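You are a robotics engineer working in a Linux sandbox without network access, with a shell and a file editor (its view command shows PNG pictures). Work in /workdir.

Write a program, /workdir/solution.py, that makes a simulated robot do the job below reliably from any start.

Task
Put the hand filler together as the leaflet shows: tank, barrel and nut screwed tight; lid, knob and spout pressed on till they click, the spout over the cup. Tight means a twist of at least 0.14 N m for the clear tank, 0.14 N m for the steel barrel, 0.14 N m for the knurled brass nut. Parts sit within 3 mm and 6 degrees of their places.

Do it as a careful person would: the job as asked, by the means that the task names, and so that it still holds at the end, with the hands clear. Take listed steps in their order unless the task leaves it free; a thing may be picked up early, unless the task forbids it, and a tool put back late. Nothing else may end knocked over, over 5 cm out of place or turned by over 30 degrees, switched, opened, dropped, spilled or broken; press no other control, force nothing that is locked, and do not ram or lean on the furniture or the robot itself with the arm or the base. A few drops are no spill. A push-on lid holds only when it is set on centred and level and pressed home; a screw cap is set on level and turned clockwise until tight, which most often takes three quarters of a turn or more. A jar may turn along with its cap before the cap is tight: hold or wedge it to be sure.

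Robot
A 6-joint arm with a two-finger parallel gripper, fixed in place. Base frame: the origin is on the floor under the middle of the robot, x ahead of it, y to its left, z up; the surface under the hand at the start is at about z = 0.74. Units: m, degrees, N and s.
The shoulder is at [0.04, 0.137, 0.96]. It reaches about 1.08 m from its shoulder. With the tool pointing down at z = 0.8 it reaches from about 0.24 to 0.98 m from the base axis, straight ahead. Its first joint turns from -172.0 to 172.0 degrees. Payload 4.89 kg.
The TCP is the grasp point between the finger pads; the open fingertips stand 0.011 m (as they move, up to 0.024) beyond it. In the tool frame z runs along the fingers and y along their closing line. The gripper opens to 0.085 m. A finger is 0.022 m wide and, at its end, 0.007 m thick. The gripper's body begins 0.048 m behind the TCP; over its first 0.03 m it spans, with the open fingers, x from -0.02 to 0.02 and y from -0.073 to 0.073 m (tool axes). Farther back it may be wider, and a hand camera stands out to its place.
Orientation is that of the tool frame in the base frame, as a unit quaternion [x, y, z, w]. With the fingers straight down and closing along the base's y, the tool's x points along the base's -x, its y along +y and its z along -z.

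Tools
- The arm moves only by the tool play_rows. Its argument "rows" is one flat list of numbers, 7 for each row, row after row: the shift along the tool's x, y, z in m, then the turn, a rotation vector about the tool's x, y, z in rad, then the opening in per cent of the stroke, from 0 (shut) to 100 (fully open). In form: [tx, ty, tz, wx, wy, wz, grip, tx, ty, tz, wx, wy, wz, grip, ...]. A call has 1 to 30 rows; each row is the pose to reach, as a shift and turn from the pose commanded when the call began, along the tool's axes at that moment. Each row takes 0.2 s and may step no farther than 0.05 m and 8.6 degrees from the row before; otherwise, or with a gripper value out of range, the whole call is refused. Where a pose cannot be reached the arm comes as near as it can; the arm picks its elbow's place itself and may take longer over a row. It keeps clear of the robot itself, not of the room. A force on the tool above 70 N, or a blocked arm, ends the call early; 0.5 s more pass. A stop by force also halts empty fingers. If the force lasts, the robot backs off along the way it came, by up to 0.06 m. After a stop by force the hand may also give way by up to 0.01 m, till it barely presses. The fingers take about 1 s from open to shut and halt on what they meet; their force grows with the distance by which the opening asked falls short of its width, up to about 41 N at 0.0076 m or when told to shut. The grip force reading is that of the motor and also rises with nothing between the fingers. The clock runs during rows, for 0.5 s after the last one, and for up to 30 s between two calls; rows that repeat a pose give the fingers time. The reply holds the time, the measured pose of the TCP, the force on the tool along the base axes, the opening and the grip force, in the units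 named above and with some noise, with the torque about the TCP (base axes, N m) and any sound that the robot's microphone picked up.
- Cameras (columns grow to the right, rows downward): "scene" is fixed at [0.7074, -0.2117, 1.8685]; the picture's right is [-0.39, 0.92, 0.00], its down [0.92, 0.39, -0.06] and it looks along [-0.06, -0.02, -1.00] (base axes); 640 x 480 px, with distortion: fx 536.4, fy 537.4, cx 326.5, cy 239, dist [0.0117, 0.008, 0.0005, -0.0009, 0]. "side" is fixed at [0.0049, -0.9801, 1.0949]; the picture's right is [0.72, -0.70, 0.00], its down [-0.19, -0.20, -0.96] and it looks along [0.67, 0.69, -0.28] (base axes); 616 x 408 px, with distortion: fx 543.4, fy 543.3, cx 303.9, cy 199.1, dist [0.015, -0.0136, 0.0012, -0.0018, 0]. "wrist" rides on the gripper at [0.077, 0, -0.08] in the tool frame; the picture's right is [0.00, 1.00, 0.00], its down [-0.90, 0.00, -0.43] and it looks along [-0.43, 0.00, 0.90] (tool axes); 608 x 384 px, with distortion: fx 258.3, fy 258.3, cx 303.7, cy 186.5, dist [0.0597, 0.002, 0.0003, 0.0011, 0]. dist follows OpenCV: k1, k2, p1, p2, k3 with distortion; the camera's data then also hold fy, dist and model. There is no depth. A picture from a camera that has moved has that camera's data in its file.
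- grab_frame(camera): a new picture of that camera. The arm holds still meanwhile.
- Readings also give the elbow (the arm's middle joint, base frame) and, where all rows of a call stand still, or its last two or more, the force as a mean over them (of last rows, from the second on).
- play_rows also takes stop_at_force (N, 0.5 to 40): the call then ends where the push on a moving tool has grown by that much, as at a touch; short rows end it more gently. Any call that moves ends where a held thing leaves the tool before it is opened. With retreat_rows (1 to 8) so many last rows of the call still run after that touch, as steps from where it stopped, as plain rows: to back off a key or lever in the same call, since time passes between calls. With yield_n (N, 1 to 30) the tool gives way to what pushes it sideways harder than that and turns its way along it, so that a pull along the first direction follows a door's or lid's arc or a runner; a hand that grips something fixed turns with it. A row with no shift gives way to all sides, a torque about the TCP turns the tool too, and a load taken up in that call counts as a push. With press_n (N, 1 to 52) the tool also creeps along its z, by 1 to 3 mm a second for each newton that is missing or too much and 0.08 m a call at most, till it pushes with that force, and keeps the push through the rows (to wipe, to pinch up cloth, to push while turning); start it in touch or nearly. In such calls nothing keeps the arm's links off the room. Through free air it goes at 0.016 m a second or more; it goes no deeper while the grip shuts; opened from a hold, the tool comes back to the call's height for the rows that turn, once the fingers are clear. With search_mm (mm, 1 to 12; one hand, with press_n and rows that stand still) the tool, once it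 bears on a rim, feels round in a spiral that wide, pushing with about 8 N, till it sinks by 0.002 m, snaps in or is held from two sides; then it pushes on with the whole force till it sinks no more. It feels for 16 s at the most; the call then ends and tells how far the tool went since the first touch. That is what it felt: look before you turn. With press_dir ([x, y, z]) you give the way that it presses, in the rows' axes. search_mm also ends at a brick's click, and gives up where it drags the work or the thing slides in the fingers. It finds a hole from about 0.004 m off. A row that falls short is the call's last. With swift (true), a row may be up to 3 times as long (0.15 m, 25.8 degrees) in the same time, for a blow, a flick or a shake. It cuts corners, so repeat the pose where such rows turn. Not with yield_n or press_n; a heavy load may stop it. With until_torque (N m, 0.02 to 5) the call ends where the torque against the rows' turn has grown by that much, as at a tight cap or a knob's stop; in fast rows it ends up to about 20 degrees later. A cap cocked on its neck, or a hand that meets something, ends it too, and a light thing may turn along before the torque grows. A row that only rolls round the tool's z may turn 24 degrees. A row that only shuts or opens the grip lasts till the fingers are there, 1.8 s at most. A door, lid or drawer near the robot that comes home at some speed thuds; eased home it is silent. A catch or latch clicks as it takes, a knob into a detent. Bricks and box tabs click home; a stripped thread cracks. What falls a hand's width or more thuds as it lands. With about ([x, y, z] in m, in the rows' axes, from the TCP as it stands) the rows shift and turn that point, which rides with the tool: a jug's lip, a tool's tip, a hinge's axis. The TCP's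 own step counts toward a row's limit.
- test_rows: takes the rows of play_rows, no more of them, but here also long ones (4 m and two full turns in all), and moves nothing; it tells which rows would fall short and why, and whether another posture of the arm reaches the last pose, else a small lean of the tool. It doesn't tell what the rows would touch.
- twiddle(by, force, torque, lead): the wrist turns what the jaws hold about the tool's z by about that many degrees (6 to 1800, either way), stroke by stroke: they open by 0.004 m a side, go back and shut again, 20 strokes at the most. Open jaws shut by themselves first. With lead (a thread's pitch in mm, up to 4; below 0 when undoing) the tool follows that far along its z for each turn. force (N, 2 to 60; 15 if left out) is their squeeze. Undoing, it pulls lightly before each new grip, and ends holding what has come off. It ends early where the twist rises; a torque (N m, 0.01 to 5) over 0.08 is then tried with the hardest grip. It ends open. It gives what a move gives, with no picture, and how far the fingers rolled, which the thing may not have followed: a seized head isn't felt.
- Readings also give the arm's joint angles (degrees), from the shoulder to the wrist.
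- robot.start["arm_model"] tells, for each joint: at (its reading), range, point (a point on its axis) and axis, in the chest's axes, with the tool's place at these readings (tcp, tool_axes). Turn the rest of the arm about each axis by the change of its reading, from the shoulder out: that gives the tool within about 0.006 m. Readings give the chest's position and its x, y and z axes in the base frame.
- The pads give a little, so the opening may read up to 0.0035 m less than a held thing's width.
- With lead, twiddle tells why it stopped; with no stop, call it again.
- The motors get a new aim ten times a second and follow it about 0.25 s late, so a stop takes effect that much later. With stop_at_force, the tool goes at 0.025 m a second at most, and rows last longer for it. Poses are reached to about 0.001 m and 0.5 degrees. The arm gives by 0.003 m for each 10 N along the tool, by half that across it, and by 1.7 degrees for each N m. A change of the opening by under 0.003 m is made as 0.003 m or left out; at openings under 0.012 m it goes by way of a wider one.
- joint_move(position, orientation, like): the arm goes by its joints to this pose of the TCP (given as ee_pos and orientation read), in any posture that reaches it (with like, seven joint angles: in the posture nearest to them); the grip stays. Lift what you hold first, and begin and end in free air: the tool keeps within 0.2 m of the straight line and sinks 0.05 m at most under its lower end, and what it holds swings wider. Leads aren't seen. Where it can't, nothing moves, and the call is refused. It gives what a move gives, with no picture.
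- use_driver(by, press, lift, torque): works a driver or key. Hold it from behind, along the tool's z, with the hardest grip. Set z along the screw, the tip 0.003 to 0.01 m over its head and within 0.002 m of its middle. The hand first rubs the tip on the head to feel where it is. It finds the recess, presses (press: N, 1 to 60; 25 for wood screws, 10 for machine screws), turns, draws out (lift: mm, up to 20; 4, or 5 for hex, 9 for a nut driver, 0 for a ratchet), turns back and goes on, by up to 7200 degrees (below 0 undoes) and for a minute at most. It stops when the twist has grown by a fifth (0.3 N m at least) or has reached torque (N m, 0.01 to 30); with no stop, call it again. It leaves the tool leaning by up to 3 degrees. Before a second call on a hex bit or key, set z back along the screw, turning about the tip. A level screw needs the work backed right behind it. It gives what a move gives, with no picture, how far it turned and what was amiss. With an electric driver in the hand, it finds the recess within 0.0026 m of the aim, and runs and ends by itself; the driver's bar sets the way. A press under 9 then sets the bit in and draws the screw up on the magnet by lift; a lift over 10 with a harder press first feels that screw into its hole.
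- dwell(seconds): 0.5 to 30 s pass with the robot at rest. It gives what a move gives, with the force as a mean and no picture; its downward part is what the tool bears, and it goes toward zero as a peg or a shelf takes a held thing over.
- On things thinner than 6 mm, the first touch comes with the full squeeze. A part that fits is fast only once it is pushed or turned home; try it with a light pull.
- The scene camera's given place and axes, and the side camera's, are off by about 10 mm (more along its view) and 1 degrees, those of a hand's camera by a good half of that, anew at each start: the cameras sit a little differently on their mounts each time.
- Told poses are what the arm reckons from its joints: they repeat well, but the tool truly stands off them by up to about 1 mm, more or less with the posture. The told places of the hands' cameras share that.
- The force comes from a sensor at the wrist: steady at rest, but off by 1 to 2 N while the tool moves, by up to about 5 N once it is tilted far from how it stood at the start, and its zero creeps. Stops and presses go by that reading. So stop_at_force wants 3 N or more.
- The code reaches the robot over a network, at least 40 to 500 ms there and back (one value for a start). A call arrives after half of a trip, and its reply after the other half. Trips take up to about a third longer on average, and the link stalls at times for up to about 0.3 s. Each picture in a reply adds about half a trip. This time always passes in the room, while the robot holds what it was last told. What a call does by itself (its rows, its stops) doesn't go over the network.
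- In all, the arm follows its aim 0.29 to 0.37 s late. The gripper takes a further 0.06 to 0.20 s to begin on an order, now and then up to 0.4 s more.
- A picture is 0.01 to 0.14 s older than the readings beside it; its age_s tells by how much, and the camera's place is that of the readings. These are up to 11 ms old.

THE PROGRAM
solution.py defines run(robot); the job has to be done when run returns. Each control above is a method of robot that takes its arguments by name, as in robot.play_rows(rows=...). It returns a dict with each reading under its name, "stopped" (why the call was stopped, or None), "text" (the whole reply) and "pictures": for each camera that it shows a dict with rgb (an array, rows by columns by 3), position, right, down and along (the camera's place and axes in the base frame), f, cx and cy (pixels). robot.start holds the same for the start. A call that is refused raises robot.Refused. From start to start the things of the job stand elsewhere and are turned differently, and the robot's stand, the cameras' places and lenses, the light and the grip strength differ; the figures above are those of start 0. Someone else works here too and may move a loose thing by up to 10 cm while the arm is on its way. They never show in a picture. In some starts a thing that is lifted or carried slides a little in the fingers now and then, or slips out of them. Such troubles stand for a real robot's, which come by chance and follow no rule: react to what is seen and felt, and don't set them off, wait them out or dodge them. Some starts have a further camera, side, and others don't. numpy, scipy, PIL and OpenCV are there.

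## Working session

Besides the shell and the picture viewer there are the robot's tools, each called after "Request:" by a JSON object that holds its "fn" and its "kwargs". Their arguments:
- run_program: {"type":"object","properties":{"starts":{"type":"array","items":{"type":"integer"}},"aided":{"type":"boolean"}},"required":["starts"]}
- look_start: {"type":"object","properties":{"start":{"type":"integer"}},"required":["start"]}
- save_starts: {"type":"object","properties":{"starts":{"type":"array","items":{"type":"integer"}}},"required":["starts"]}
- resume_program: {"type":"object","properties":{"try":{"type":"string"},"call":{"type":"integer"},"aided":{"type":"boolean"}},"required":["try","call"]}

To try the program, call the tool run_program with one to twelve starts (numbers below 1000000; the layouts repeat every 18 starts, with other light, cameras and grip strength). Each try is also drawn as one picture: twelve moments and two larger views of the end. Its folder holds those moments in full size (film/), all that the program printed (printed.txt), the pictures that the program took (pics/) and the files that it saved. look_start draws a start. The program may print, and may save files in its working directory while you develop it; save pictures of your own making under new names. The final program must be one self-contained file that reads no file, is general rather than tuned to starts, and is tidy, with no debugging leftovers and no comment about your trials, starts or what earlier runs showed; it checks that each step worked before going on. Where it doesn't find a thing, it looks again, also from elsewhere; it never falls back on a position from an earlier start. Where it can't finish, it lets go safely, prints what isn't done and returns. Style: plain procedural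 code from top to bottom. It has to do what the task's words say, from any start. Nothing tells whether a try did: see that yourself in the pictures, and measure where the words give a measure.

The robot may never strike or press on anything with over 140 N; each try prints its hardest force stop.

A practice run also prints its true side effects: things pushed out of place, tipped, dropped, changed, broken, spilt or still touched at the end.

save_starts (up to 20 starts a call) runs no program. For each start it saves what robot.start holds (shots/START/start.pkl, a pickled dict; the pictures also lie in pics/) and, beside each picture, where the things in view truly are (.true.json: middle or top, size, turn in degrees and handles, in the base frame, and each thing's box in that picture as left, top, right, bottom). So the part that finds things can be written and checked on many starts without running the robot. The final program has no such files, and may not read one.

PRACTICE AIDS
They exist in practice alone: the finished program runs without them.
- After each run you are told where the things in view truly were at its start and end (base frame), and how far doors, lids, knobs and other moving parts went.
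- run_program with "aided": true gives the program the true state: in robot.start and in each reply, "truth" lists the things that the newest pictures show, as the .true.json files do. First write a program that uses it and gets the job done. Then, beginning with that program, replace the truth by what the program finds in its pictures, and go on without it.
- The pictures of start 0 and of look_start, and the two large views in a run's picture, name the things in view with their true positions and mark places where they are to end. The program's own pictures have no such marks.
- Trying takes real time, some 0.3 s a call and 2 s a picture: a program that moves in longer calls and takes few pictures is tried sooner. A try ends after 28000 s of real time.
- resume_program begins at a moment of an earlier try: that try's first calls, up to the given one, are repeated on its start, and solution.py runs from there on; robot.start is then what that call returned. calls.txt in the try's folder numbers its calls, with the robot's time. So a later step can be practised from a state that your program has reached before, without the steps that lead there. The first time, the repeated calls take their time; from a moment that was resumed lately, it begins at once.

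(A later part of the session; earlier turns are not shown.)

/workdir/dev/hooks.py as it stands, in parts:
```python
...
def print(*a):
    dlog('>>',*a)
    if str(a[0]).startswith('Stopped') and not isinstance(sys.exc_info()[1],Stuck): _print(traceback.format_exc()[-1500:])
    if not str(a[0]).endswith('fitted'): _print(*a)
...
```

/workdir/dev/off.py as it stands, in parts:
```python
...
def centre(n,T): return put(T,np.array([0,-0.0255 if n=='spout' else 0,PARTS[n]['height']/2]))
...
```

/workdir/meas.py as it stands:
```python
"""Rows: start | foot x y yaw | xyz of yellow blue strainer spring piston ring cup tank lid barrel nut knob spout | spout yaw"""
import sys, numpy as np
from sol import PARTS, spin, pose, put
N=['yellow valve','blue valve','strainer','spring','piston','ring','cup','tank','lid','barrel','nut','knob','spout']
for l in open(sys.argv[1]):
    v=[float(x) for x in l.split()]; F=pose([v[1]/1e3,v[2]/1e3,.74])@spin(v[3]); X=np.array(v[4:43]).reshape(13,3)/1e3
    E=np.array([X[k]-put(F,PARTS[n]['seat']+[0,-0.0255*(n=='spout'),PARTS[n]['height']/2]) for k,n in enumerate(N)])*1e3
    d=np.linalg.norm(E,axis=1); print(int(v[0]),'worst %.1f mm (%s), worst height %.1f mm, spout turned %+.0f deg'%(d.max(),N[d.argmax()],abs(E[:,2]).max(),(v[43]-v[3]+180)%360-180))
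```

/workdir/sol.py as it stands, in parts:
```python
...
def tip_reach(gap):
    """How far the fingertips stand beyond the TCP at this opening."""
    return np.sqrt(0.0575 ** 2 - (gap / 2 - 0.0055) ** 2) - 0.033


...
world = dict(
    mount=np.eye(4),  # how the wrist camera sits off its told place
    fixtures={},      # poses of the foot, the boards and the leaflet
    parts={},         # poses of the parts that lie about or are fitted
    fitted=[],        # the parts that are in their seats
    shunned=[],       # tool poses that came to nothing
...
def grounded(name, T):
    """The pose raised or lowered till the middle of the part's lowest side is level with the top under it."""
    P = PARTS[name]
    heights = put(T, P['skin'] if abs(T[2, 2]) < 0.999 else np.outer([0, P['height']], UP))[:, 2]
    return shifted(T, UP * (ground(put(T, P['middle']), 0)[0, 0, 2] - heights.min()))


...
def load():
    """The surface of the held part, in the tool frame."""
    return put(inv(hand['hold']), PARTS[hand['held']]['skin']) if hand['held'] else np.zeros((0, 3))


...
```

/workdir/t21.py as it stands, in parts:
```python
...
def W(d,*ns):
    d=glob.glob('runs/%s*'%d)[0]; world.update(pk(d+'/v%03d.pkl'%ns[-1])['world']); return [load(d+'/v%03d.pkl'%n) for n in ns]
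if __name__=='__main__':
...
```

```bash
cd /workdir && cat > m042.txt <<'E'
218 632 503 88 601 432 792 607 576 792 600 433 836 604 504 811 604 504 867 603 504 871 668 574 765 601 433 825 601 433 873 604 504 821 604 504 857 604 504 907 632 575 805 86
219 384 563 106 377 485 792 337 624 792 377 485 836 357 555 811 357 555 867 357 554 871 395 641 765 377 486 825 377 486 873 357 555 821 357 555 857 357 555 907 361 632 805 109
220 642 -316 175 712 -349 792 568 -339 792 711 -349 836 640 -343 811 639 -345 867 639 -344 871 573 -276 765 711 -350 825 711 -350 873 640 -344 821 640 -344 857 639 -345 907 570 -313 805 175
221 658 -262 174 726 -296 792 583 -282 792 726 -296 836 655 -290 811 655 -289 867 655 -289 871 589 -220 765 727 -297 825 727 -297 873 655 -289 821 655 -289 857 655 -289 907 586 -257 805 174
222 346 666 88 315 595 792 322 739 792 315 595 836 318 668 811 318 668 867 318 667 871 383 737 765 315 596 825 315 596 873 318 667 821 318 667 857 318 668 907 347 738 805 87
223 699 -338 -8 631 -300 792 774 -321 792 632 -299 836 702 -310 811 703 -311 867 703 -311 871 764 -382 765 632 -300 825 632 -300 873 703 -310 821 703 -310 857 703 -311 907 772 -346 805 -5
224 575 -184 -159 652 -185 792 518 -235 792 652 -184 836 585 -211 811 585 -210 867 585 -210 871 496 -178 765 652 -185 825 652 -185 873 585 -210 821 585 -210 857 585 -210 907 509 -212 805 -160
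225 632 -306 19 554 -303 792 691 -256 792 554 -303 836 624 -279 811 623 -281 867 623 -280 871 711 -315 765 555 -303 825 555 -303 873 623 -280 821 623 -280 857 623 -281 907 700 -281 805 19
226 584 -193 5 510 -171 792 654 -159 792 509 -171 836 580 -165 811 581 -166 867 581 -165 871 659 -221 765 510 -171 825 510 -171 873 581 -165 821 581 -165 857 581 -166 907 656 -185 805 5
227 733 -308 -91 764 -238 792 760 -381 792 763 -237 836 761 -308 811 761 -309 867 762 -309 871 698 -380 765 763 -237 825 763 -237 873 761 -309 821 761 -309 857 761 -309 907 734 -380 805 -92
228 603 -197 -73 609 -121 792 651 -259 792 609 -120 836 630 -190 811 630 -189 867 630 -189 871 591 -276 765 609 -120 825 609 -120 873 630 -189 821 630 -189 857 630 -189 907 626 -266 805 -72
229 697 271 -57 682 347 792 760 226 792 681 347 836 722 286 811 721 286 867 721 286 871 708 192 765 682 347 825 682 347 873 721 286 821 721 286 857 721 286 907 738 212 805 -58
E
python meas.py m042.txt; for s in runs/042_*; do grep -c twiddle $s/calls.txt; done | tr '\n' ' '; echo
sed -n 48,100p runs/042_start219/calls.txt | awk '{printf "%s:%s:%s ",$1,$2,substr($4,1,1)}'; ls runs/042_start219/pics | sed -n 18,32p | tr '\n' ' '
```

```text
218 worst 1.8 mm (strainer), worst height 0.5 mm, spout turned -2 deg
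219 worst 1.9 mm (cup), worst height 0.5 mm, spout turned +3 deg
220 worst 1.4 mm (blue valve), worst height 0.5 mm, spout turned +0 deg
221 worst 1.6 mm (yellow valve), worst height 0.5 mm, spout turned +0 deg
222 worst 1.5 mm (blue valve), worst height 0.5 mm, spout turned -1 deg
223 worst 1.6 mm (cup), worst height 0.5 mm, spout turned +3 deg
224 worst 1.0 mm (blue valve), worst height 0.5 mm, spout turned -1 deg
225 worst 1.5 mm (knob), worst height 0.5 mm, spout turned +0 deg
226 worst 1.6 mm (spring), worst height 0.5 mm, spout turned +0 deg
227 worst 2.3 mm (yellow valve), worst height 0.5 mm, spout turned -1 deg
228 worst 1.4 mm (blue valve), worst height 0.5 mm, spout turned +1 deg
229 worst 1.5 mm (spring), worst height 0.5 mm, spout turned -1 deg
3 3 3 3 3 3 3 3 3 3 3 3 
48:129.3:p 49:129.7:g 50:135.0:p 51:135.3:g 52:141.0:p 53:141.4:g 54:152.5:p 55:153.0:g 56:154.8:p 57:157.2:p 58:159.0:p 59:161.6:p 60:163.8:p 61:166.2:p 62:166.6:g 63:172.3:p 64:172.7:g 65:182.0:p 66:182.4:g 67:184.4:p 68:186.8:p 69:188.7:p 70:189.9:p 71:191.4:p 72:193.4:p 73:193.8:g 74:199.5:p 75:199.8:g 76:211.6:p 77:211.9:g 78:213.7:p 79:216.1:p 80:217.8:p 81:220.4:p 82:225.6:p 83:230.6:p 84:232.2:p 85:234.3:p 86:236.1:p 87:238.3:p 88:240.3:p 89:240.8:g 90:246.4:p 91:246.8:g 92:253.4:p 93:257.0:p 94:257.4:g 95:259.4:p 96:261.6:p 97:263.4:p 98:265.8:p 99:269.9:p 100:273.9:p 015_wrist.png 017_wrist.json 017_wrist.png 020_wrist.json 020_wrist.png 022_wrist.json 022_wrist.png 025_wrist.json 025_wrist.png 029_wrist.json 029_wrist.png 032_wrist.json 032_wrist.png 034_wrist.json 034_wrist.png 
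```

```bash
cd /workdir && cat > solution.py <<'E'
def run(robot):
    s=robot.start
    print('\n'.join(l for l in s['text'].split('\n') if not l.startswith(('chest','joints allow','elbow','wrist_t'))))
    print([(t['name'],[round(x,3) for x in t['centre']],t.get('tilt')) for t in (robot.grab_frame(camera='scene').get('truth') or []) if 'yellow' in t['name'] or 'parts board' in t['name']])
E
python - <<'E'
import cv2,numpy as np,glob
fs=['runs/042_start219/pics/%03d_wrist.png'%k for k in (53,55,62,64,66,73,75,77,89)]
ims=[cv2.resize(cv2.imread(f),(405,256)) for f in fs]
for im,f in zip(ims,fs): cv2.putText(im,f[-13:-10],(5,20),0,0.7,(0,0,255),2)
cv2.imwrite('v/a.png',np.vstack([np.hstack(ims[k:k+3]) for k in (0,3,6)]))
E
```

```text
[ WARN:0@0.032] global loadsave.cpp:275 findDecoder imread_('runs/042_start219/pics/053_wrist.png'): can't open/read file: check file path/integrity
Traceback (most recent call last):
  File "<stdin>", line 3, in <module>
cv2.error: OpenCV(4.12.0) /io/opencv/modules/imgproc/src/resize.cpp:4208: error: (-215:Assertion failed) !ssize.empty() in function 'resize'
```

View /workdir/v/a.png

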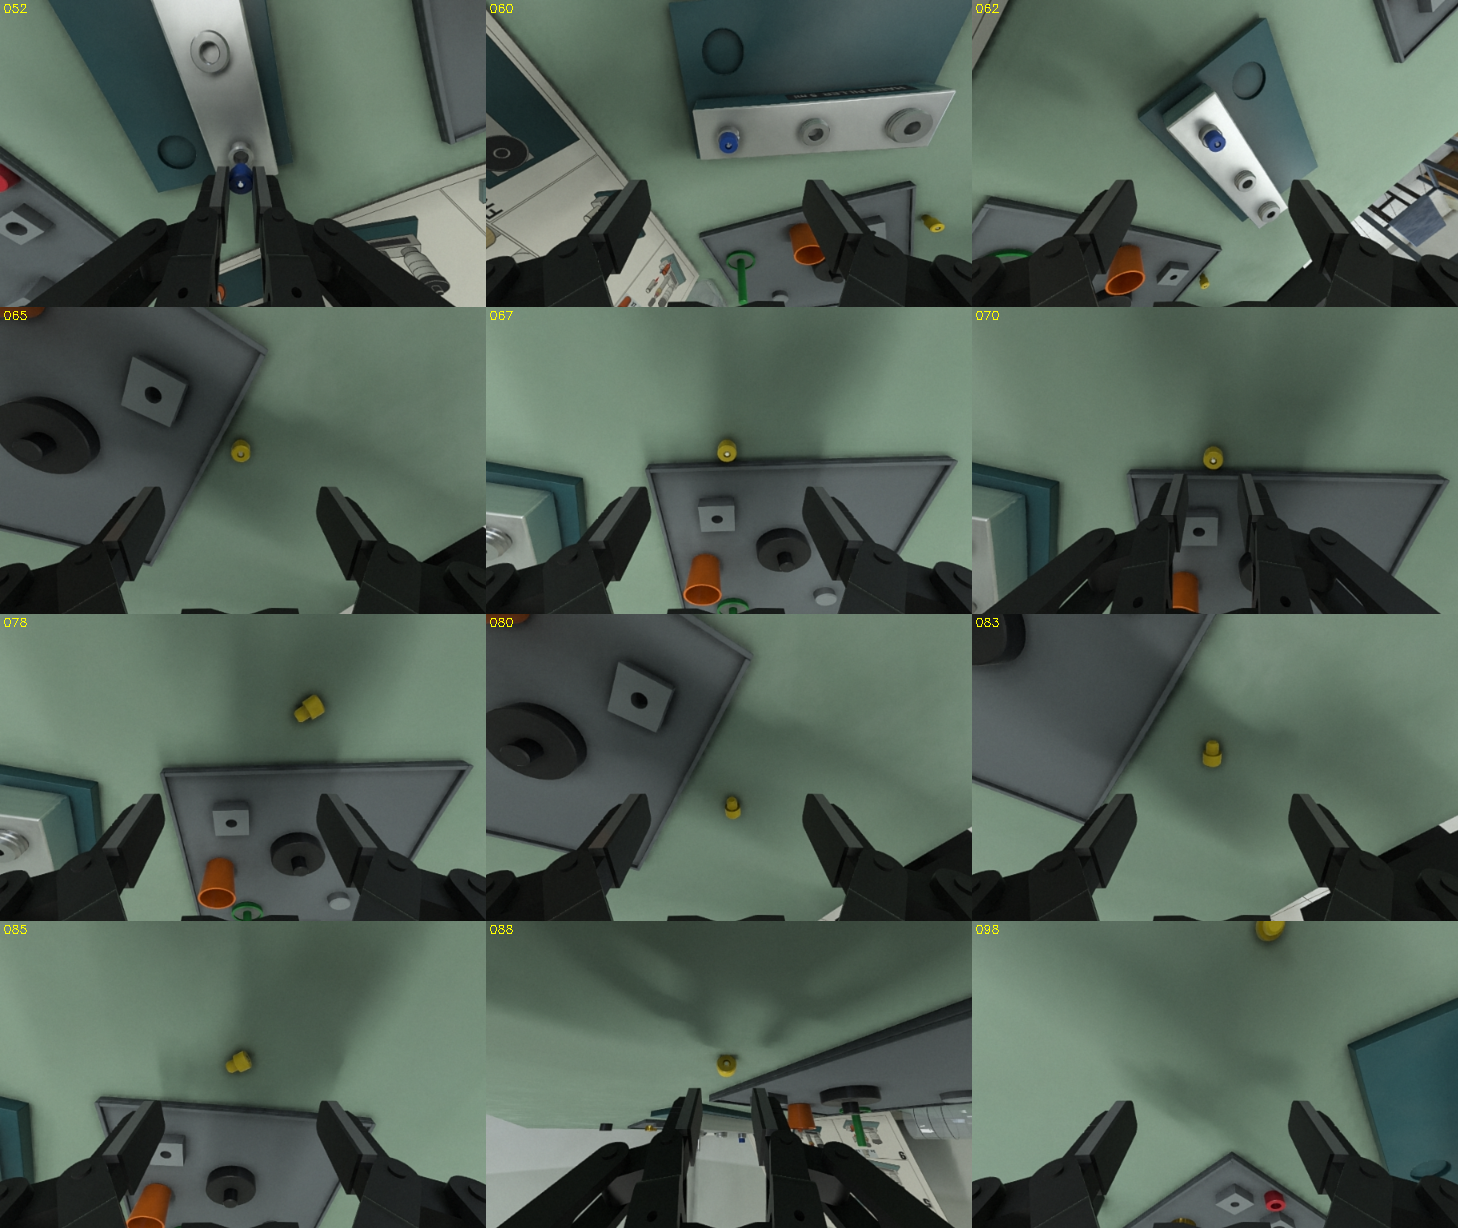

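Request:
{"fn": "resume_program", "kwargs": {"try": "042_start219", "call": 88, "aided": true}}

```text
start 219: the program ran to its end; ended at 241 s after 1 calls; force stops 1, the hardest at 70 N; side effects: none; picture: runs/043_start219/film.png
truly, at the start (base frame, m): filler foot middle [0.384, 0.563, 0.766], turned 107.0 degrees; yellow valve middle [0.098, 0.443, 0.753], turned -80.0 degrees; blue valve middle [0.565, 0.413, 0.749], turned 75.0 degrees; green strainer middle [0.055, 0.633, 0.776], turned -67.0 degrees; brass spring middle [0.562, 0.581, 0.761], turned -114.0 degrees; piston middle [0.673, 0.677, 0.789], turned -2.0 degrees; red stop ring middle [0.825, 0.659, 0.746], turned -35.0 degrees; orange drip cup middle [-0.031, 0.594, 0.764], turned -97.0 degrees; clear tank middle [0.022, 0.741, 0.766], turned -99.0 degrees; black tank lid middle [-0.001, 0.516, 0.759], turned 41.0 degrees; steel barrel middle [0.623, 0.698, 0.763], turned -73.0 degrees; knurled brass nut middle [0.65, 0.488, 0.754], turned 113.0 degrees; black palm knob middle [0.558, 0.34, 0.751], turned -38.0 degrees; white spout middle [0.755, 0.593, 0.756], turned -105.0 degrees
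truly, at the end (base frame, m): filler foot middle [0.384, 0.563, 0.766], turned 107.0 degrees; yellow valve middle [0.391, 0.32, 0.748], turned 73.0 degrees; blue valve middle [0.337, 0.624, 0.792], turned 107.0 degrees; green strainer middle [0.055, 0.633, 0.776], turned -67.0 degrees; brass spring middle [0.562, 0.581, 0.761], turned -114.0 degrees; piston middle [0.673, 0.677, 0.789], turned -2.0 degrees; red stop ring middle [0.825, 0.659, 0.746], turned -35.0 degrees; orange drip cup middle [-0.031, 0.594, 0.764], turned -97.0 degrees; clear tank middle [0.022, 0.741, 0.766], turned -99.0 degrees; black tank lid middle [-0.001, 0.516, 0.759], turned 41.0 degrees; steel barrel middle [0.623, 0.698, 0.763], turned -73.0 degrees; knurled brass nut middle [0.65, 0.488, 0.754], turned 113.0 degrees; black palm knob middle [0.558, 0.34, 0.751], turned -38.0 degrees; white spout middle [0.755, 0.593, 0.756], turned -105.0 degrees; filler fittings board middle [0.671, 0.592, 0.755], turned -2.0 degrees; filler parts board middle [0.026, 0.572, 0.749], turned -4.0 degrees
clock: 240.3
ee_pos: [0.3849, 0.3226, 0.8217]
orientation: [0.133, 0.99, -0.006, 0.046]
force: [1.6, 0.7, -0.5]
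finger_gap: 0.0853
grasp_force: 0.1
joint angles: [29.8, 13.2, 0.0, 130.9, 147.9, 93.7, 45.0]
stops so far: 1, the hardest at 70 N
[('yellow valve', [0.391, 0.32, 0.748], 90), ('filler parts board', [0.026, 0.572, 0.749], 0)]
```

```bash
cd /workdir && python - <<'E'
import cv2,numpy as np,glob
fs=sorted(glob.glob('runs/042_start219/pics/*_wrist.png'),key=lambda f:int(f.split('/')[-1].split('_')[0]))
g=[int(l.split()[0]) for l in open('runs/042_start219/calls.txt') if 'grab_frame' in l]
print(len(fs),len(g),fs[0]); fs=fs[len(fs)-len(g):]
m=dict(zip(g,fs)); ks=(64,66,73,75,77,89)
ims=[cv2.resize(cv2.imread(m[k]),(405,256)) for k in ks]
for im,k in zip(ims,ks): cv2.putText(im,'call %d'%k,(5,20),0,0.7,(0,0,255),2)
cv2.imwrite('v/b.png',np.vstack([np.hstack(ims[k:k+3]) for k in (0,3)]))
E
```

```text
126 125 runs/042_start219/pics/000_wrist.png
```

View /workdir/v/b.png

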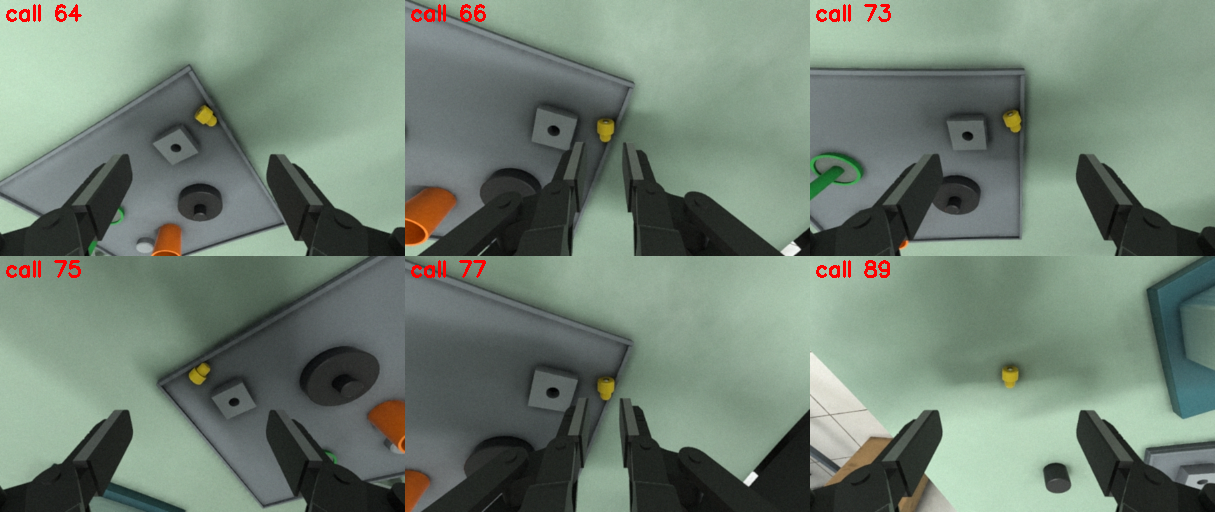

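Request:
{"fn": "resume_program", "kwargs": {"try": "042_start219", "call": 69, "aided": true}}

```text
start 219: the program ran to its end; ended at 189 s after 1 calls; force stops 0; side effects: fp valve yellow is still touched; picture: runs/044_start219/film.png
truly, at the start (base frame, m): filler foot middle [0.384, 0.563, 0.766], turned 107.0 degrees; yellow valve middle [0.098, 0.443, 0.753], turned -80.0 degrees; blue valve middle [0.565, 0.413, 0.749], turned 75.0 degrees; green strainer middle [0.055, 0.633, 0.776], turned -67.0 degrees; brass spring middle [0.562, 0.581, 0.761], turned -114.0 degrees; piston middle [0.673, 0.677, 0.789], turned -2.0 degrees; red stop ring middle [0.825, 0.659, 0.746], turned -35.0 degrees; orange drip cup middle [-0.031, 0.594, 0.764], turned -97.0 degrees; clear tank middle [0.022, 0.741, 0.766], turned -99.0 degrees; black tank lid middle [-0.001, 0.516, 0.759], turned 41.0 degrees; steel barrel middle [0.623, 0.698, 0.763], turned -73.0 degrees; knurled brass nut middle [0.65, 0.488, 0.754], turned 113.0 degrees; black palm knob middle [0.558, 0.34, 0.751], turned -38.0 degrees; white spout middle [0.755, 0.593, 0.756], turned -105.0 degrees
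truly, at the end (base frame, m): filler foot middle [0.384, 0.563, 0.766], turned 107.0 degrees; yellow valve middle [0.099, 0.437, 0.753], turned -76.0 degrees; blue valve middle [0.337, 0.624, 0.792], turned 107.0 degrees; green strainer middle [0.055, 0.633, 0.776], turned -67.0 degrees; brass spring middle [0.562, 0.581, 0.761], turned -114.0 degrees; piston middle [0.673, 0.677, 0.789], turned -2.0 degrees; red stop ring middle [0.825, 0.659, 0.746], turned -35.0 degrees; orange drip cup middle [-0.031, 0.594, 0.764], turned -97.0 degrees; clear tank middle [0.022, 0.741, 0.766], turned -99.0 degrees; black tank lid middle [-0.001, 0.516, 0.759], turned 41.0 degrees; steel barrel middle [0.623, 0.698, 0.763], turned -73.0 degrees; knurled brass nut middle [0.65, 0.488, 0.754], turned 113.0 degrees; black palm knob middle [0.558, 0.34, 0.751], turned -38.0 degrees; white spout middle [0.755, 0.593, 0.756], turned -105.0 degrees; filler parts board middle [0.026, 0.572, 0.749], turned -4.0 degrees
clock: 188.7
ee_pos: [0.1022, 0.4379, 0.7774]
orientation: [0.992, 0.124, -0.001, 0.0]
force: [0.6, -0.6, 1.5]
mean force: [0.66, -0.39, 1.04]
finger_gap: 0.0145
grasp_force: 27.6
joint angles: [66.7, 18.1, 0.0, 133.4, 151.4, 89.9, -127.6]
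[('yellow valve', [0.099, 0.437, 0.753], 90), ('filler parts board', [0.026, 0.572, 0.749], 0)]
```

```bash
cd /workdir && cp dev/final_v2.py solution.py; python - <<'E'
import glob,json
fs=sorted(glob.glob('runs/042_start219/pics/*_wrist.json'),key=lambda f:int(f.split('/')[-1].split('_')[0]))
g=[int(l.split()[0]) for l in open('runs/042_start219/calls.txt') if 'grab_frame' in l]
m=dict(zip(g,fs[1:]))
for k in (66,77): d=json.load(open(m[k])); print(k,d['position'],d['along'])
from sol import *
print([(g,round(tip_reach(g/1e3)*1e3,1)) for g in (0,10,15,21,25,30,40,60,85)])
E
```

```text
66 [0.1775, 0.4574, 0.8961] [-0.4246, -0.1088, -0.8988]
77 [0.175, 0.4839, 0.8917] [-0.397, -0.2699, -0.8772]
[(0, np.float64(24.2)), (10, np.float64(24.5)), (15, np.float64(24.5)), (21, np.float64(24.3)), (25, np.float64(24.1)), (30, np.float64(23.7)), (40, np.float64(22.6)), (60, np.float64(19.0)), (85, np.float64(11.0))]
```

```bash
cd /workdir && cat > solution.py <<'E'
def run(robot):
    s=robot.start
    print('\n'.join(l for l in s['text'].split('\n') if not l.startswith(('chest','joints allow','elbow','wrist_t'))))
E
```

```text
(no output)
```

Request:
{"fn": "resume_program", "kwargs": {"try": "042_start219", "call": 80}}

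```text
start 219: the program ran to its end; ended at 218 s after 0 calls; force stops 1, the hardest at 70 N; side effects: fp valve yellow is still touched; picture: runs/045_start219/film.png
truly, at the start (base frame, m): filler foot middle [0.384, 0.563, 0.766], turned 107.0 degrees; yellow valve middle [0.098, 0.443, 0.753], turned -80.0 degrees; blue valve middle [0.565, 0.413, 0.749], turned 75.0 degrees; green strainer middle [0.055, 0.633, 0.776], turned -67.0 degrees; brass spring middle [0.562, 0.581, 0.761], turned -114.0 degrees; piston middle [0.673, 0.677, 0.789], turned -2.0 degrees; red stop ring middle [0.825, 0.659, 0.746], turned -35.0 degrees; orange drip cup middle [-0.031, 0.594, 0.764], turned -97.0 degrees; clear tank middle [0.022, 0.741, 0.766], turned -99.0 degrees; black tank lid middle [-0.001, 0.516, 0.759], turned 41.0 degrees; steel barrel middle [0.623, 0.698, 0.763], turned -73.0 degrees; knurled brass nut middle [0.65, 0.488, 0.754], turned 113.0 degrees; black palm knob middle [0.558, 0.34, 0.751], turned -38.0 degrees; white spout middle [0.755, 0.593, 0.756], turned -105.0 degrees
truly, at the end (base frame, m): filler foot middle [0.384, 0.563, 0.766], turned 107.0 degrees; yellow valve middle [0.099, 0.437, 0.753], turned -75.0 degrees; blue valve middle [0.337, 0.624, 0.792], turned 107.0 degrees; green strainer middle [0.055, 0.633, 0.776], turned -67.0 degrees; brass spring middle [0.562, 0.581, 0.761], turned -114.0 degrees; piston middle [0.673, 0.677, 0.789], turned -2.0 degrees; red stop ring middle [0.825, 0.659, 0.746], turned -35.0 degrees; orange drip cup middle [-0.031, 0.594, 0.764], turned -97.0 degrees; clear tank middle [0.022, 0.741, 0.766], turned -99.0 degrees; black tank lid middle [-0.001, 0.516, 0.759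], turned 41.0 degrees; steel barrel middle [0.623, 0.698, 0.763], turned -73.0 degrees; knurled brass nut middle [0.65, 0.488, 0.754], turned 113.0 degrees; black palm knob middle [0.558, 0.34, 0.751], turned -38.0 degrees; white spout middle [0.755, 0.593, 0.756], turned -105.0 degrees; filler parts board middle [0.026, 0.572, 0.749], turned -4.0 degrees
clock: 217.8
ee_pos: [0.1021, 0.442, 0.7769]
orientation: [0.987, 0.134, -0.002, 0.087]
force: [0.3, 0.1, 0.6]
mean force: [0.44, -0.21, 0.69]
finger_gap: 0.0145
grasp_force: 27.6
joint angles: [69.5, 20.8, 0.0, 125.6, 137.4, 94.5, -125.5]
stops so far: 1, the hardest at 70 N
```

Request:
{"fn": "resume_program", "kwargs": {"try": "042_start219", "call": 70}}

```text
start 219: the program ran to its end; ended at 190 s after 0 calls; force stops 1, the hardest at 70 N; side effects: fp valve yellow is still touched; picture: runs/046_start219/film.png
truly, at the start (base frame, m): filler foot middle [0.384, 0.563, 0.766], turned 107.0 degrees; yellow valve middle [0.098, 0.443, 0.753], turned -80.0 degrees; blue valve middle [0.565, 0.413, 0.749], turned 75.0 degrees; green strainer middle [0.055, 0.633, 0.776], turned -67.0 degrees; brass spring middle [0.562, 0.581, 0.761], turned -114.0 degrees; piston middle [0.673, 0.677, 0.789], turned -2.0 degrees; red stop ring middle [0.825, 0.659, 0.746], turned -35.0 degrees; orange drip cup middle [-0.031, 0.594, 0.764], turned -97.0 degrees; clear tank middle [0.022, 0.741, 0.766], turned -99.0 degrees; black tank lid middle [-0.001, 0.516, 0.759], turned 41.0 degrees; steel barrel middle [0.623, 0.698, 0.763], turned -73.0 degrees; knurled brass nut middle [0.65, 0.488, 0.754], turned 113.0 degrees; black palm knob middle [0.558, 0.34, 0.751], turned -38.0 degrees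; white spout middle [0.755, 0.593, 0.756], turned -105.0 degrees
truly, at the end (base frame, m): filler foot middle [0.384, 0.563, 0.766], turned 107.0 degrees; yellow valve middle [0.099, 0.438, 0.753], turned -76.0 degrees; blue valve middle [0.337, 0.624, 0.792], turned 107.0 degrees; green strainer middle [0.055, 0.633, 0.776], turned -67.0 degrees; brass spring middle [0.562, 0.581, 0.761], turned -114.0 degrees; piston middle [0.673, 0.677, 0.789], turned -2.0 degrees; red stop ring middle [0.825, 0.659, 0.746], turned -35.0 degrees; orange drip cup middle [-0.031, 0.594, 0.764], turned -97.0 degrees; clear tank middle [0.022, 0.741, 0.766], turned -99.0 degrees; black tank lid middle [-0.001, 0.516, 0.759], turned 41.0 degrees; steel barrel middle [0.623, 0.698, 0.763], turned -73.0 degrees; knurled brass nut middle [0.65, 0.488, 0.754], turned 113.0 degrees; black palm knob middle [0.558, 0.34, 0.751], turned -38.0 degrees; white spout middle [0.755, 0.593, 0.756], turned -105.0 degrees; filler parts board middle [0.026, 0.572, 0.749], turned -4.0 degrees
clock: 189.9
ee_pos: [0.1024, 0.4393, 0.7841]
orientation: [0.992, 0.124, 0.0, -0.003]
force: [-1.3, -1.6, 12.8]
finger_gap: 0.0
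grasp_force: 17.7
joint angles: [66.7, 17.2, 0.0, 133.1, 150.5, 89.8, -127.6]
stops so far: 1, the hardest at 70 N
stopped in row 2: the force on the tool passed its limit at 70 N (the readings are from after the stop); the commanded pose is now the measured one
```

```bash
cd /workdir && cp dev/final_v2.py solution.py && python - <<'E'
import glob,re,numpy as np,collections
D=collections.defaultdict(list)
for f in glob.glob('runs/0[23][0-9]_*/log.txt'):
    for m in re.finditer(r'prelook (0\.\d+) shift \[[^\]]*\] err \[([^\]]*)\] lean (\d+)/(\d+)',open(f).read()):
        e=[float(x) for x in m[2].split()]
        if np.abs(e).max()<5: D['lying' if 75<int(m[4])<110 else 'standing' if int(m[4]) in (0,180) else 'other'].append(e[2])
    for m in re.finditer(r'study -> ([a-z ]+) (0\.\d+) err \[([^\]]*)\] lean (\d+)/(\d+)',open(f).read()):
        e=[float(x) for x in m[3].split()]
        if np.abs(e).max()<5 and 75<int(m[5])<110 and float(m[2])>0.15: D[m[1]].append(e[2])
for k,v in D.items(): print(k,len(v),'mean %.1f sd %.1f'%(np.mean(v),np.std(v)),np.percentile(v,[5,95]).round(1))
E
```

```text
standing 733 mean 0.2 sd 0.6 [-0.6  1.2]
lying 266 mean 0.8 sd 0.7 [-0.3  1.8]
spout 125 mean 0.9 sd 1.0 [-1.   2.1]
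barrel 109 mean 0.9 sd 0.6 [-0.1  1.9]
tank 53 mean 0.8 sd 0.5 [-0.2  1.6]
blue valve 23 mean 0.7 sd 0.7 [-0.5  1.5]
yellow valve 18 mean 0.9 sd 0.7 [-0.2  1.8]
strainer 29 mean 0.7 sd 0.7 [-0.5  1.7]
other 21 mean 0.5 sd 0.8 [-1.   1.4]
spring 15 mean 0.5 sd 0.8 [-0.8  2. ]
piston 33 mean -0.3 sd 1.0 [-1.9  0.9]
knob 12 mean 0.6 sd 0.6 [-0.3  1.3]
lid 2 mean 1.0 sd 0.3 [0.7 1.4]
cup 16 mean 0.4 sd 0.7 [-1.   1.5]
nut 1 mean 0.4 sd 0.0 [0.4 0.4]
ring 1 mean 0.5 sd 0.0 [0.5 0.5]
```

```bash
cd /workdir && python - <<'E'
import glob,re,collections
N=collections.Counter(); K=collections.Counter(); runs={}
for f in sorted(glob.glob('runs/0[23][0-9]_*/log.txt')):
    part=None; last=None; dr=[]; rec=[]
    for l in open(f):
        m=re.search(r'fit_part (.*)',l)
        if m: part=m[1].strip()
        m=re.search(r'plan_(\w+) -> merit \S+ slant (\d+)',l)
        if m: last=(part,'top' if int(m[2])<=12 else 'side')
        if 'pick -> gap' in l and part: rec.append(last); 
        if 'left the fingers' in l and part and last: dr.append(last)
    if len(rec)>8:
        runs[f.split('/')[1]]=dr
        if dr:
            for r in rec: N[r]+=1
            for r in dr: K[r]+=1
print(len(runs),'runs,',sum(map(bool,runs.values())),'with drops')
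print([(k,K[k],N[k]) for k in sorted(N,key=str)])
print({k:' '.join(p[:6]+'/'+s[0] for p,s in v) for k,v in runs.items() if v})
E
cat > t36.py <<'E'
from t21 import *
import re,collections
D=collections.defaultdict(list)
for f in glob.glob('runs/03[0-9]_*/log.txt'):
    part=None
    for l in open(f):
        m=re.search(r'fit_part (.*)',l); part=m[1].strip() if m else part
        m=re.search(r'prelook .* lean (\d+)/(\d+) v(\d+)',l)
        if m and part and 5<int(m[2])<175:
            d=pk(f.replace('log.txt','v%03d.pkl'%int(m[3]))); world.update(d['world']); t={x['name']:x for x in d['truth']}.get(TN[part])
            if part not in world['parts'] or not t: continue
            T=world['parts'][part]; G=grounded(part,T); G=G if abs(G-T)[2,3]<0.003 else T
            e=[(centre(part,X)[2]-t['centre'][2])*1e3 for X in (T,G)]
            if abs(e[0])<5: D[part.split()[-1]].append(e)
for k,v in D.items(): print(k,len(v),'mean',np.mean(v,0).round(1),'sd',np.std(v,0).round(1))
E
OMP_NUM_THREADS=1 python t36.py
```

```text
45 runs, 15 with drops
[(('barrel', 'side'), 6, 22), (('barrel', 'top'), 1, 15), (('blue valve', 'side'), 1, 3), (('blue valve', 'top'), 1, 16), (('cup', 'side'), 0, 7), (('cup', 'top'), 3, 18), (('knob', 'side'), 0, 6), (('knob', 'top'), 6, 30), (('lid', 'top'), 0, 15), (('nut', 'side'), 0, 2), (('nut', 'top'), 1, 14), (('piston', 'side'), 0, 8), (('piston', 'top'), 2, 15), (('ring', 'side'), 0, 4), (('ring', 'top'), 0, 17), (('spout', 'side'), 5, 24), (('spout', 'top'), 5, 19), (('spring', 'side'), 0, 6), (('spring', 'top'), 1, 16), (('strainer', 'top'), 0, 15), (('tank', 'side'), 1, 18), (('tank', 'top'), 5, 19), (('yellow valve', 'side'), 1, 10), (('yellow valve', 'top'), 0, 15)]
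{'026_start111': 'barrel/s tank/t knob/t', '026_start120': 'barrel/s spout/s', '026_start121': 'knob/t knob/t cup/t', '027_start116': 'knob/t knob/t', '027_start117': 'tank/t tank/s spout/s', '027_start125': 'nut/t spout/s spout/t spout/t', '030_start111': 'yellow/s barrel/s spout/t', '030_start115': 'barrel/s', '031_start147': 'tank/t', '031_start148': 'tank/t spring/t piston/t', '031_start149': 'tank/t spout/t spout/s spout/t', '037_start39': 'barrel/s', '038_start47': 'barrel/s knob/t', '039_start45': 'blue v/t barrel/t piston/t cup/t cup/t spout/s', '039_start49': 'blue v/s'}
barrel 44 mean [1.  0.5] sd [0.5 0.4]
tank 26 mean [0.8 0.2] sd [0.5 0.3]
spout 33 mean [1.3 0.5] sd [0.5 0.6]
valve 30 mean [0.8 0.1] sd [0.6 0.6]
strainer 24 mean [0.6 0.6] sd [0.6 0.2]
piston 15 mean [-0.2  0.1] sd [1. 1.]
knob 9 mean [ 0.5 -0.1] sd [0.5 0.5]
spring 8 mean [0.6 0.4] sd [0.9 0.8]
cup 10 mean [0.8 0.8] sd [0.5 0.3]
lid 8 mean [0.4 0.2] sd [0.8 0.7]
nut 1 mean [ 0.6 -1.1] sd [0. 0.]
ring 2 mean [1.  0.1] sd [0.4 0.1]
```

```bash
cd /workdir && python - <<'E'
import glob,re,collections
out=collections.defaultdict(list)
for f in sorted(glob.glob('runs/0[23][0-9]_*/log.txt')):
    L=open(f).read().split('\n'); part=None; s=int(f.split('start')[1].split('/')[0])
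    for i,l in enumerate(L):
        m=re.search(r'fit_part (.*)',l); part=m[1].strip() if m else part
        m=re.search(r'plan_standing -> merit \S+ slant (\d+) tilt (\S+) side \S+ tipz (\S+)',l)
        if m and part=='barrel':
            rest=[]
            for x in L[i+1:]:
                if 'study' in x: break
                rest.append(x)
            t=' '.join(rest); g=re.search(r'pick -> gap (\S+)',t); d=re.search(r'row (\d+): the held',t)
            if g: out[s%18].append('%d:s%s g%s%s'%(s,m[1],g[1],' DROP@'+(d[1] if d else '?') if 'left the f' in t else ''))
for k in sorted(out): print(k,' | '.join(out[k]))
E
for r in runs/03[23]_* runs/042_*; do grep -q "barrel left" $r/printed.txt && echo -n "${r#runs/} "; done
```

```text
0 108:s55 g29.9 | 126:s45 g30.0 | 144:s55 g30.0 | 36:s55 g30.1
1 109:s55 g30.8 | 109:s55 g29.9 | 145:s55 g30.0 | 37:s55 g30.4 | 37:s55 g30.0
2 110:s55 g30.0 | 128:s55 g30.1 | 38:s55 g30.0
3 111:s90 g29.9 | 111:s55 g29.9 | 111:s90 g29.9 | 111:s55 g29.9 | 147:s55 g30.0 | 39:s90 g30.0 | 39:s45 g30.0
4 112:s55 g30.8 | 112:s55 g30.8 | 148:s55 g30.8 | 40:s55 g30.8
5 5:s55 g30.7 | 131:s90 g30.0 | 131:s55 g30.8 | 149:s90 g30.0 | 149:s55 g30.7 | 41:s55 g30.0
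6 114:s90 g29.9 | 114:s55 g29.9 | 114:s90 g30.2 | 114:s55 g31.0 | 42:s90 g30.3 | 42:s55 g30.9
7 115:s110 g30.5 | 115:s55 g30.0 | 43:s90 g29.7 DROP@10
8 116:s55 g30.8 | 44:s55 g30.8
9 117:s55 g30.0 | 45:s55 g30.7
10 10:s90 g30.1 | 10:s55 g30.1 | 136:s90 g29.9 | 136:s55 g29.9 | 10:s90 g30.1 | 10:s55 g30.1
11 119:s55 g30.0 | 47:s55 g30.0 DROP@7 | 47:s55 g30.4
12 120:s90 g30.0 DROP@9 | 120:s55 g30.9 | 138:s90 g30.0 | 138:s55 g30.0
13 121:s55 g30.4 | 49:s55 g30.0
14 122:s55 g30.8 | 50:s55 g30.8
15 123:s90 g30.0 | 123:s55 g30.0
16 124:s55 g30.7
17 125:s55 g30.0
032_start205 033_start213 033_start217 042_start219 042_start226 042_start227 
```

```bash
cd /workdir && cmp solution.py dev/final_v2.py && echo same && wc -l solution.py && ls
```

```text
same
1756 solution.py
bld.sh
cal.pkl
dev
ed.py
exp.py
ft0.pkl
ft1.pkl
lg.sh
m032.txt
m033.txt
m042.txt
meas.py
mont.py
o0.pkl
o1.pkl
o1.txt
o2.txt
o37.txt
o41.txt
o_a.txt
o_b.txt
par.sh
pics
poses.pkl
res.py
runs
sc0.pkl
sc1.pkl
shots
sol.py
solution.py
src
start0
t1.py
t10.py
t11.py
t12.py
t13.py
t14.py
t2.py
t20.py
t21.py
t22.py
t22r.py
t23.py
t24.py
t25.py
t26.py
t27.py
t28.py
t29.py
t3.py
t30.py
t31.py
t32.py
t33.py
t34.py
t35.py
t36.py
t4.py
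t5.py
t6.py
t7.py
t8.py
t8r.py
t9.py
v
vw.py
worlds.pkl
x.py
x1.py
x_.py
```

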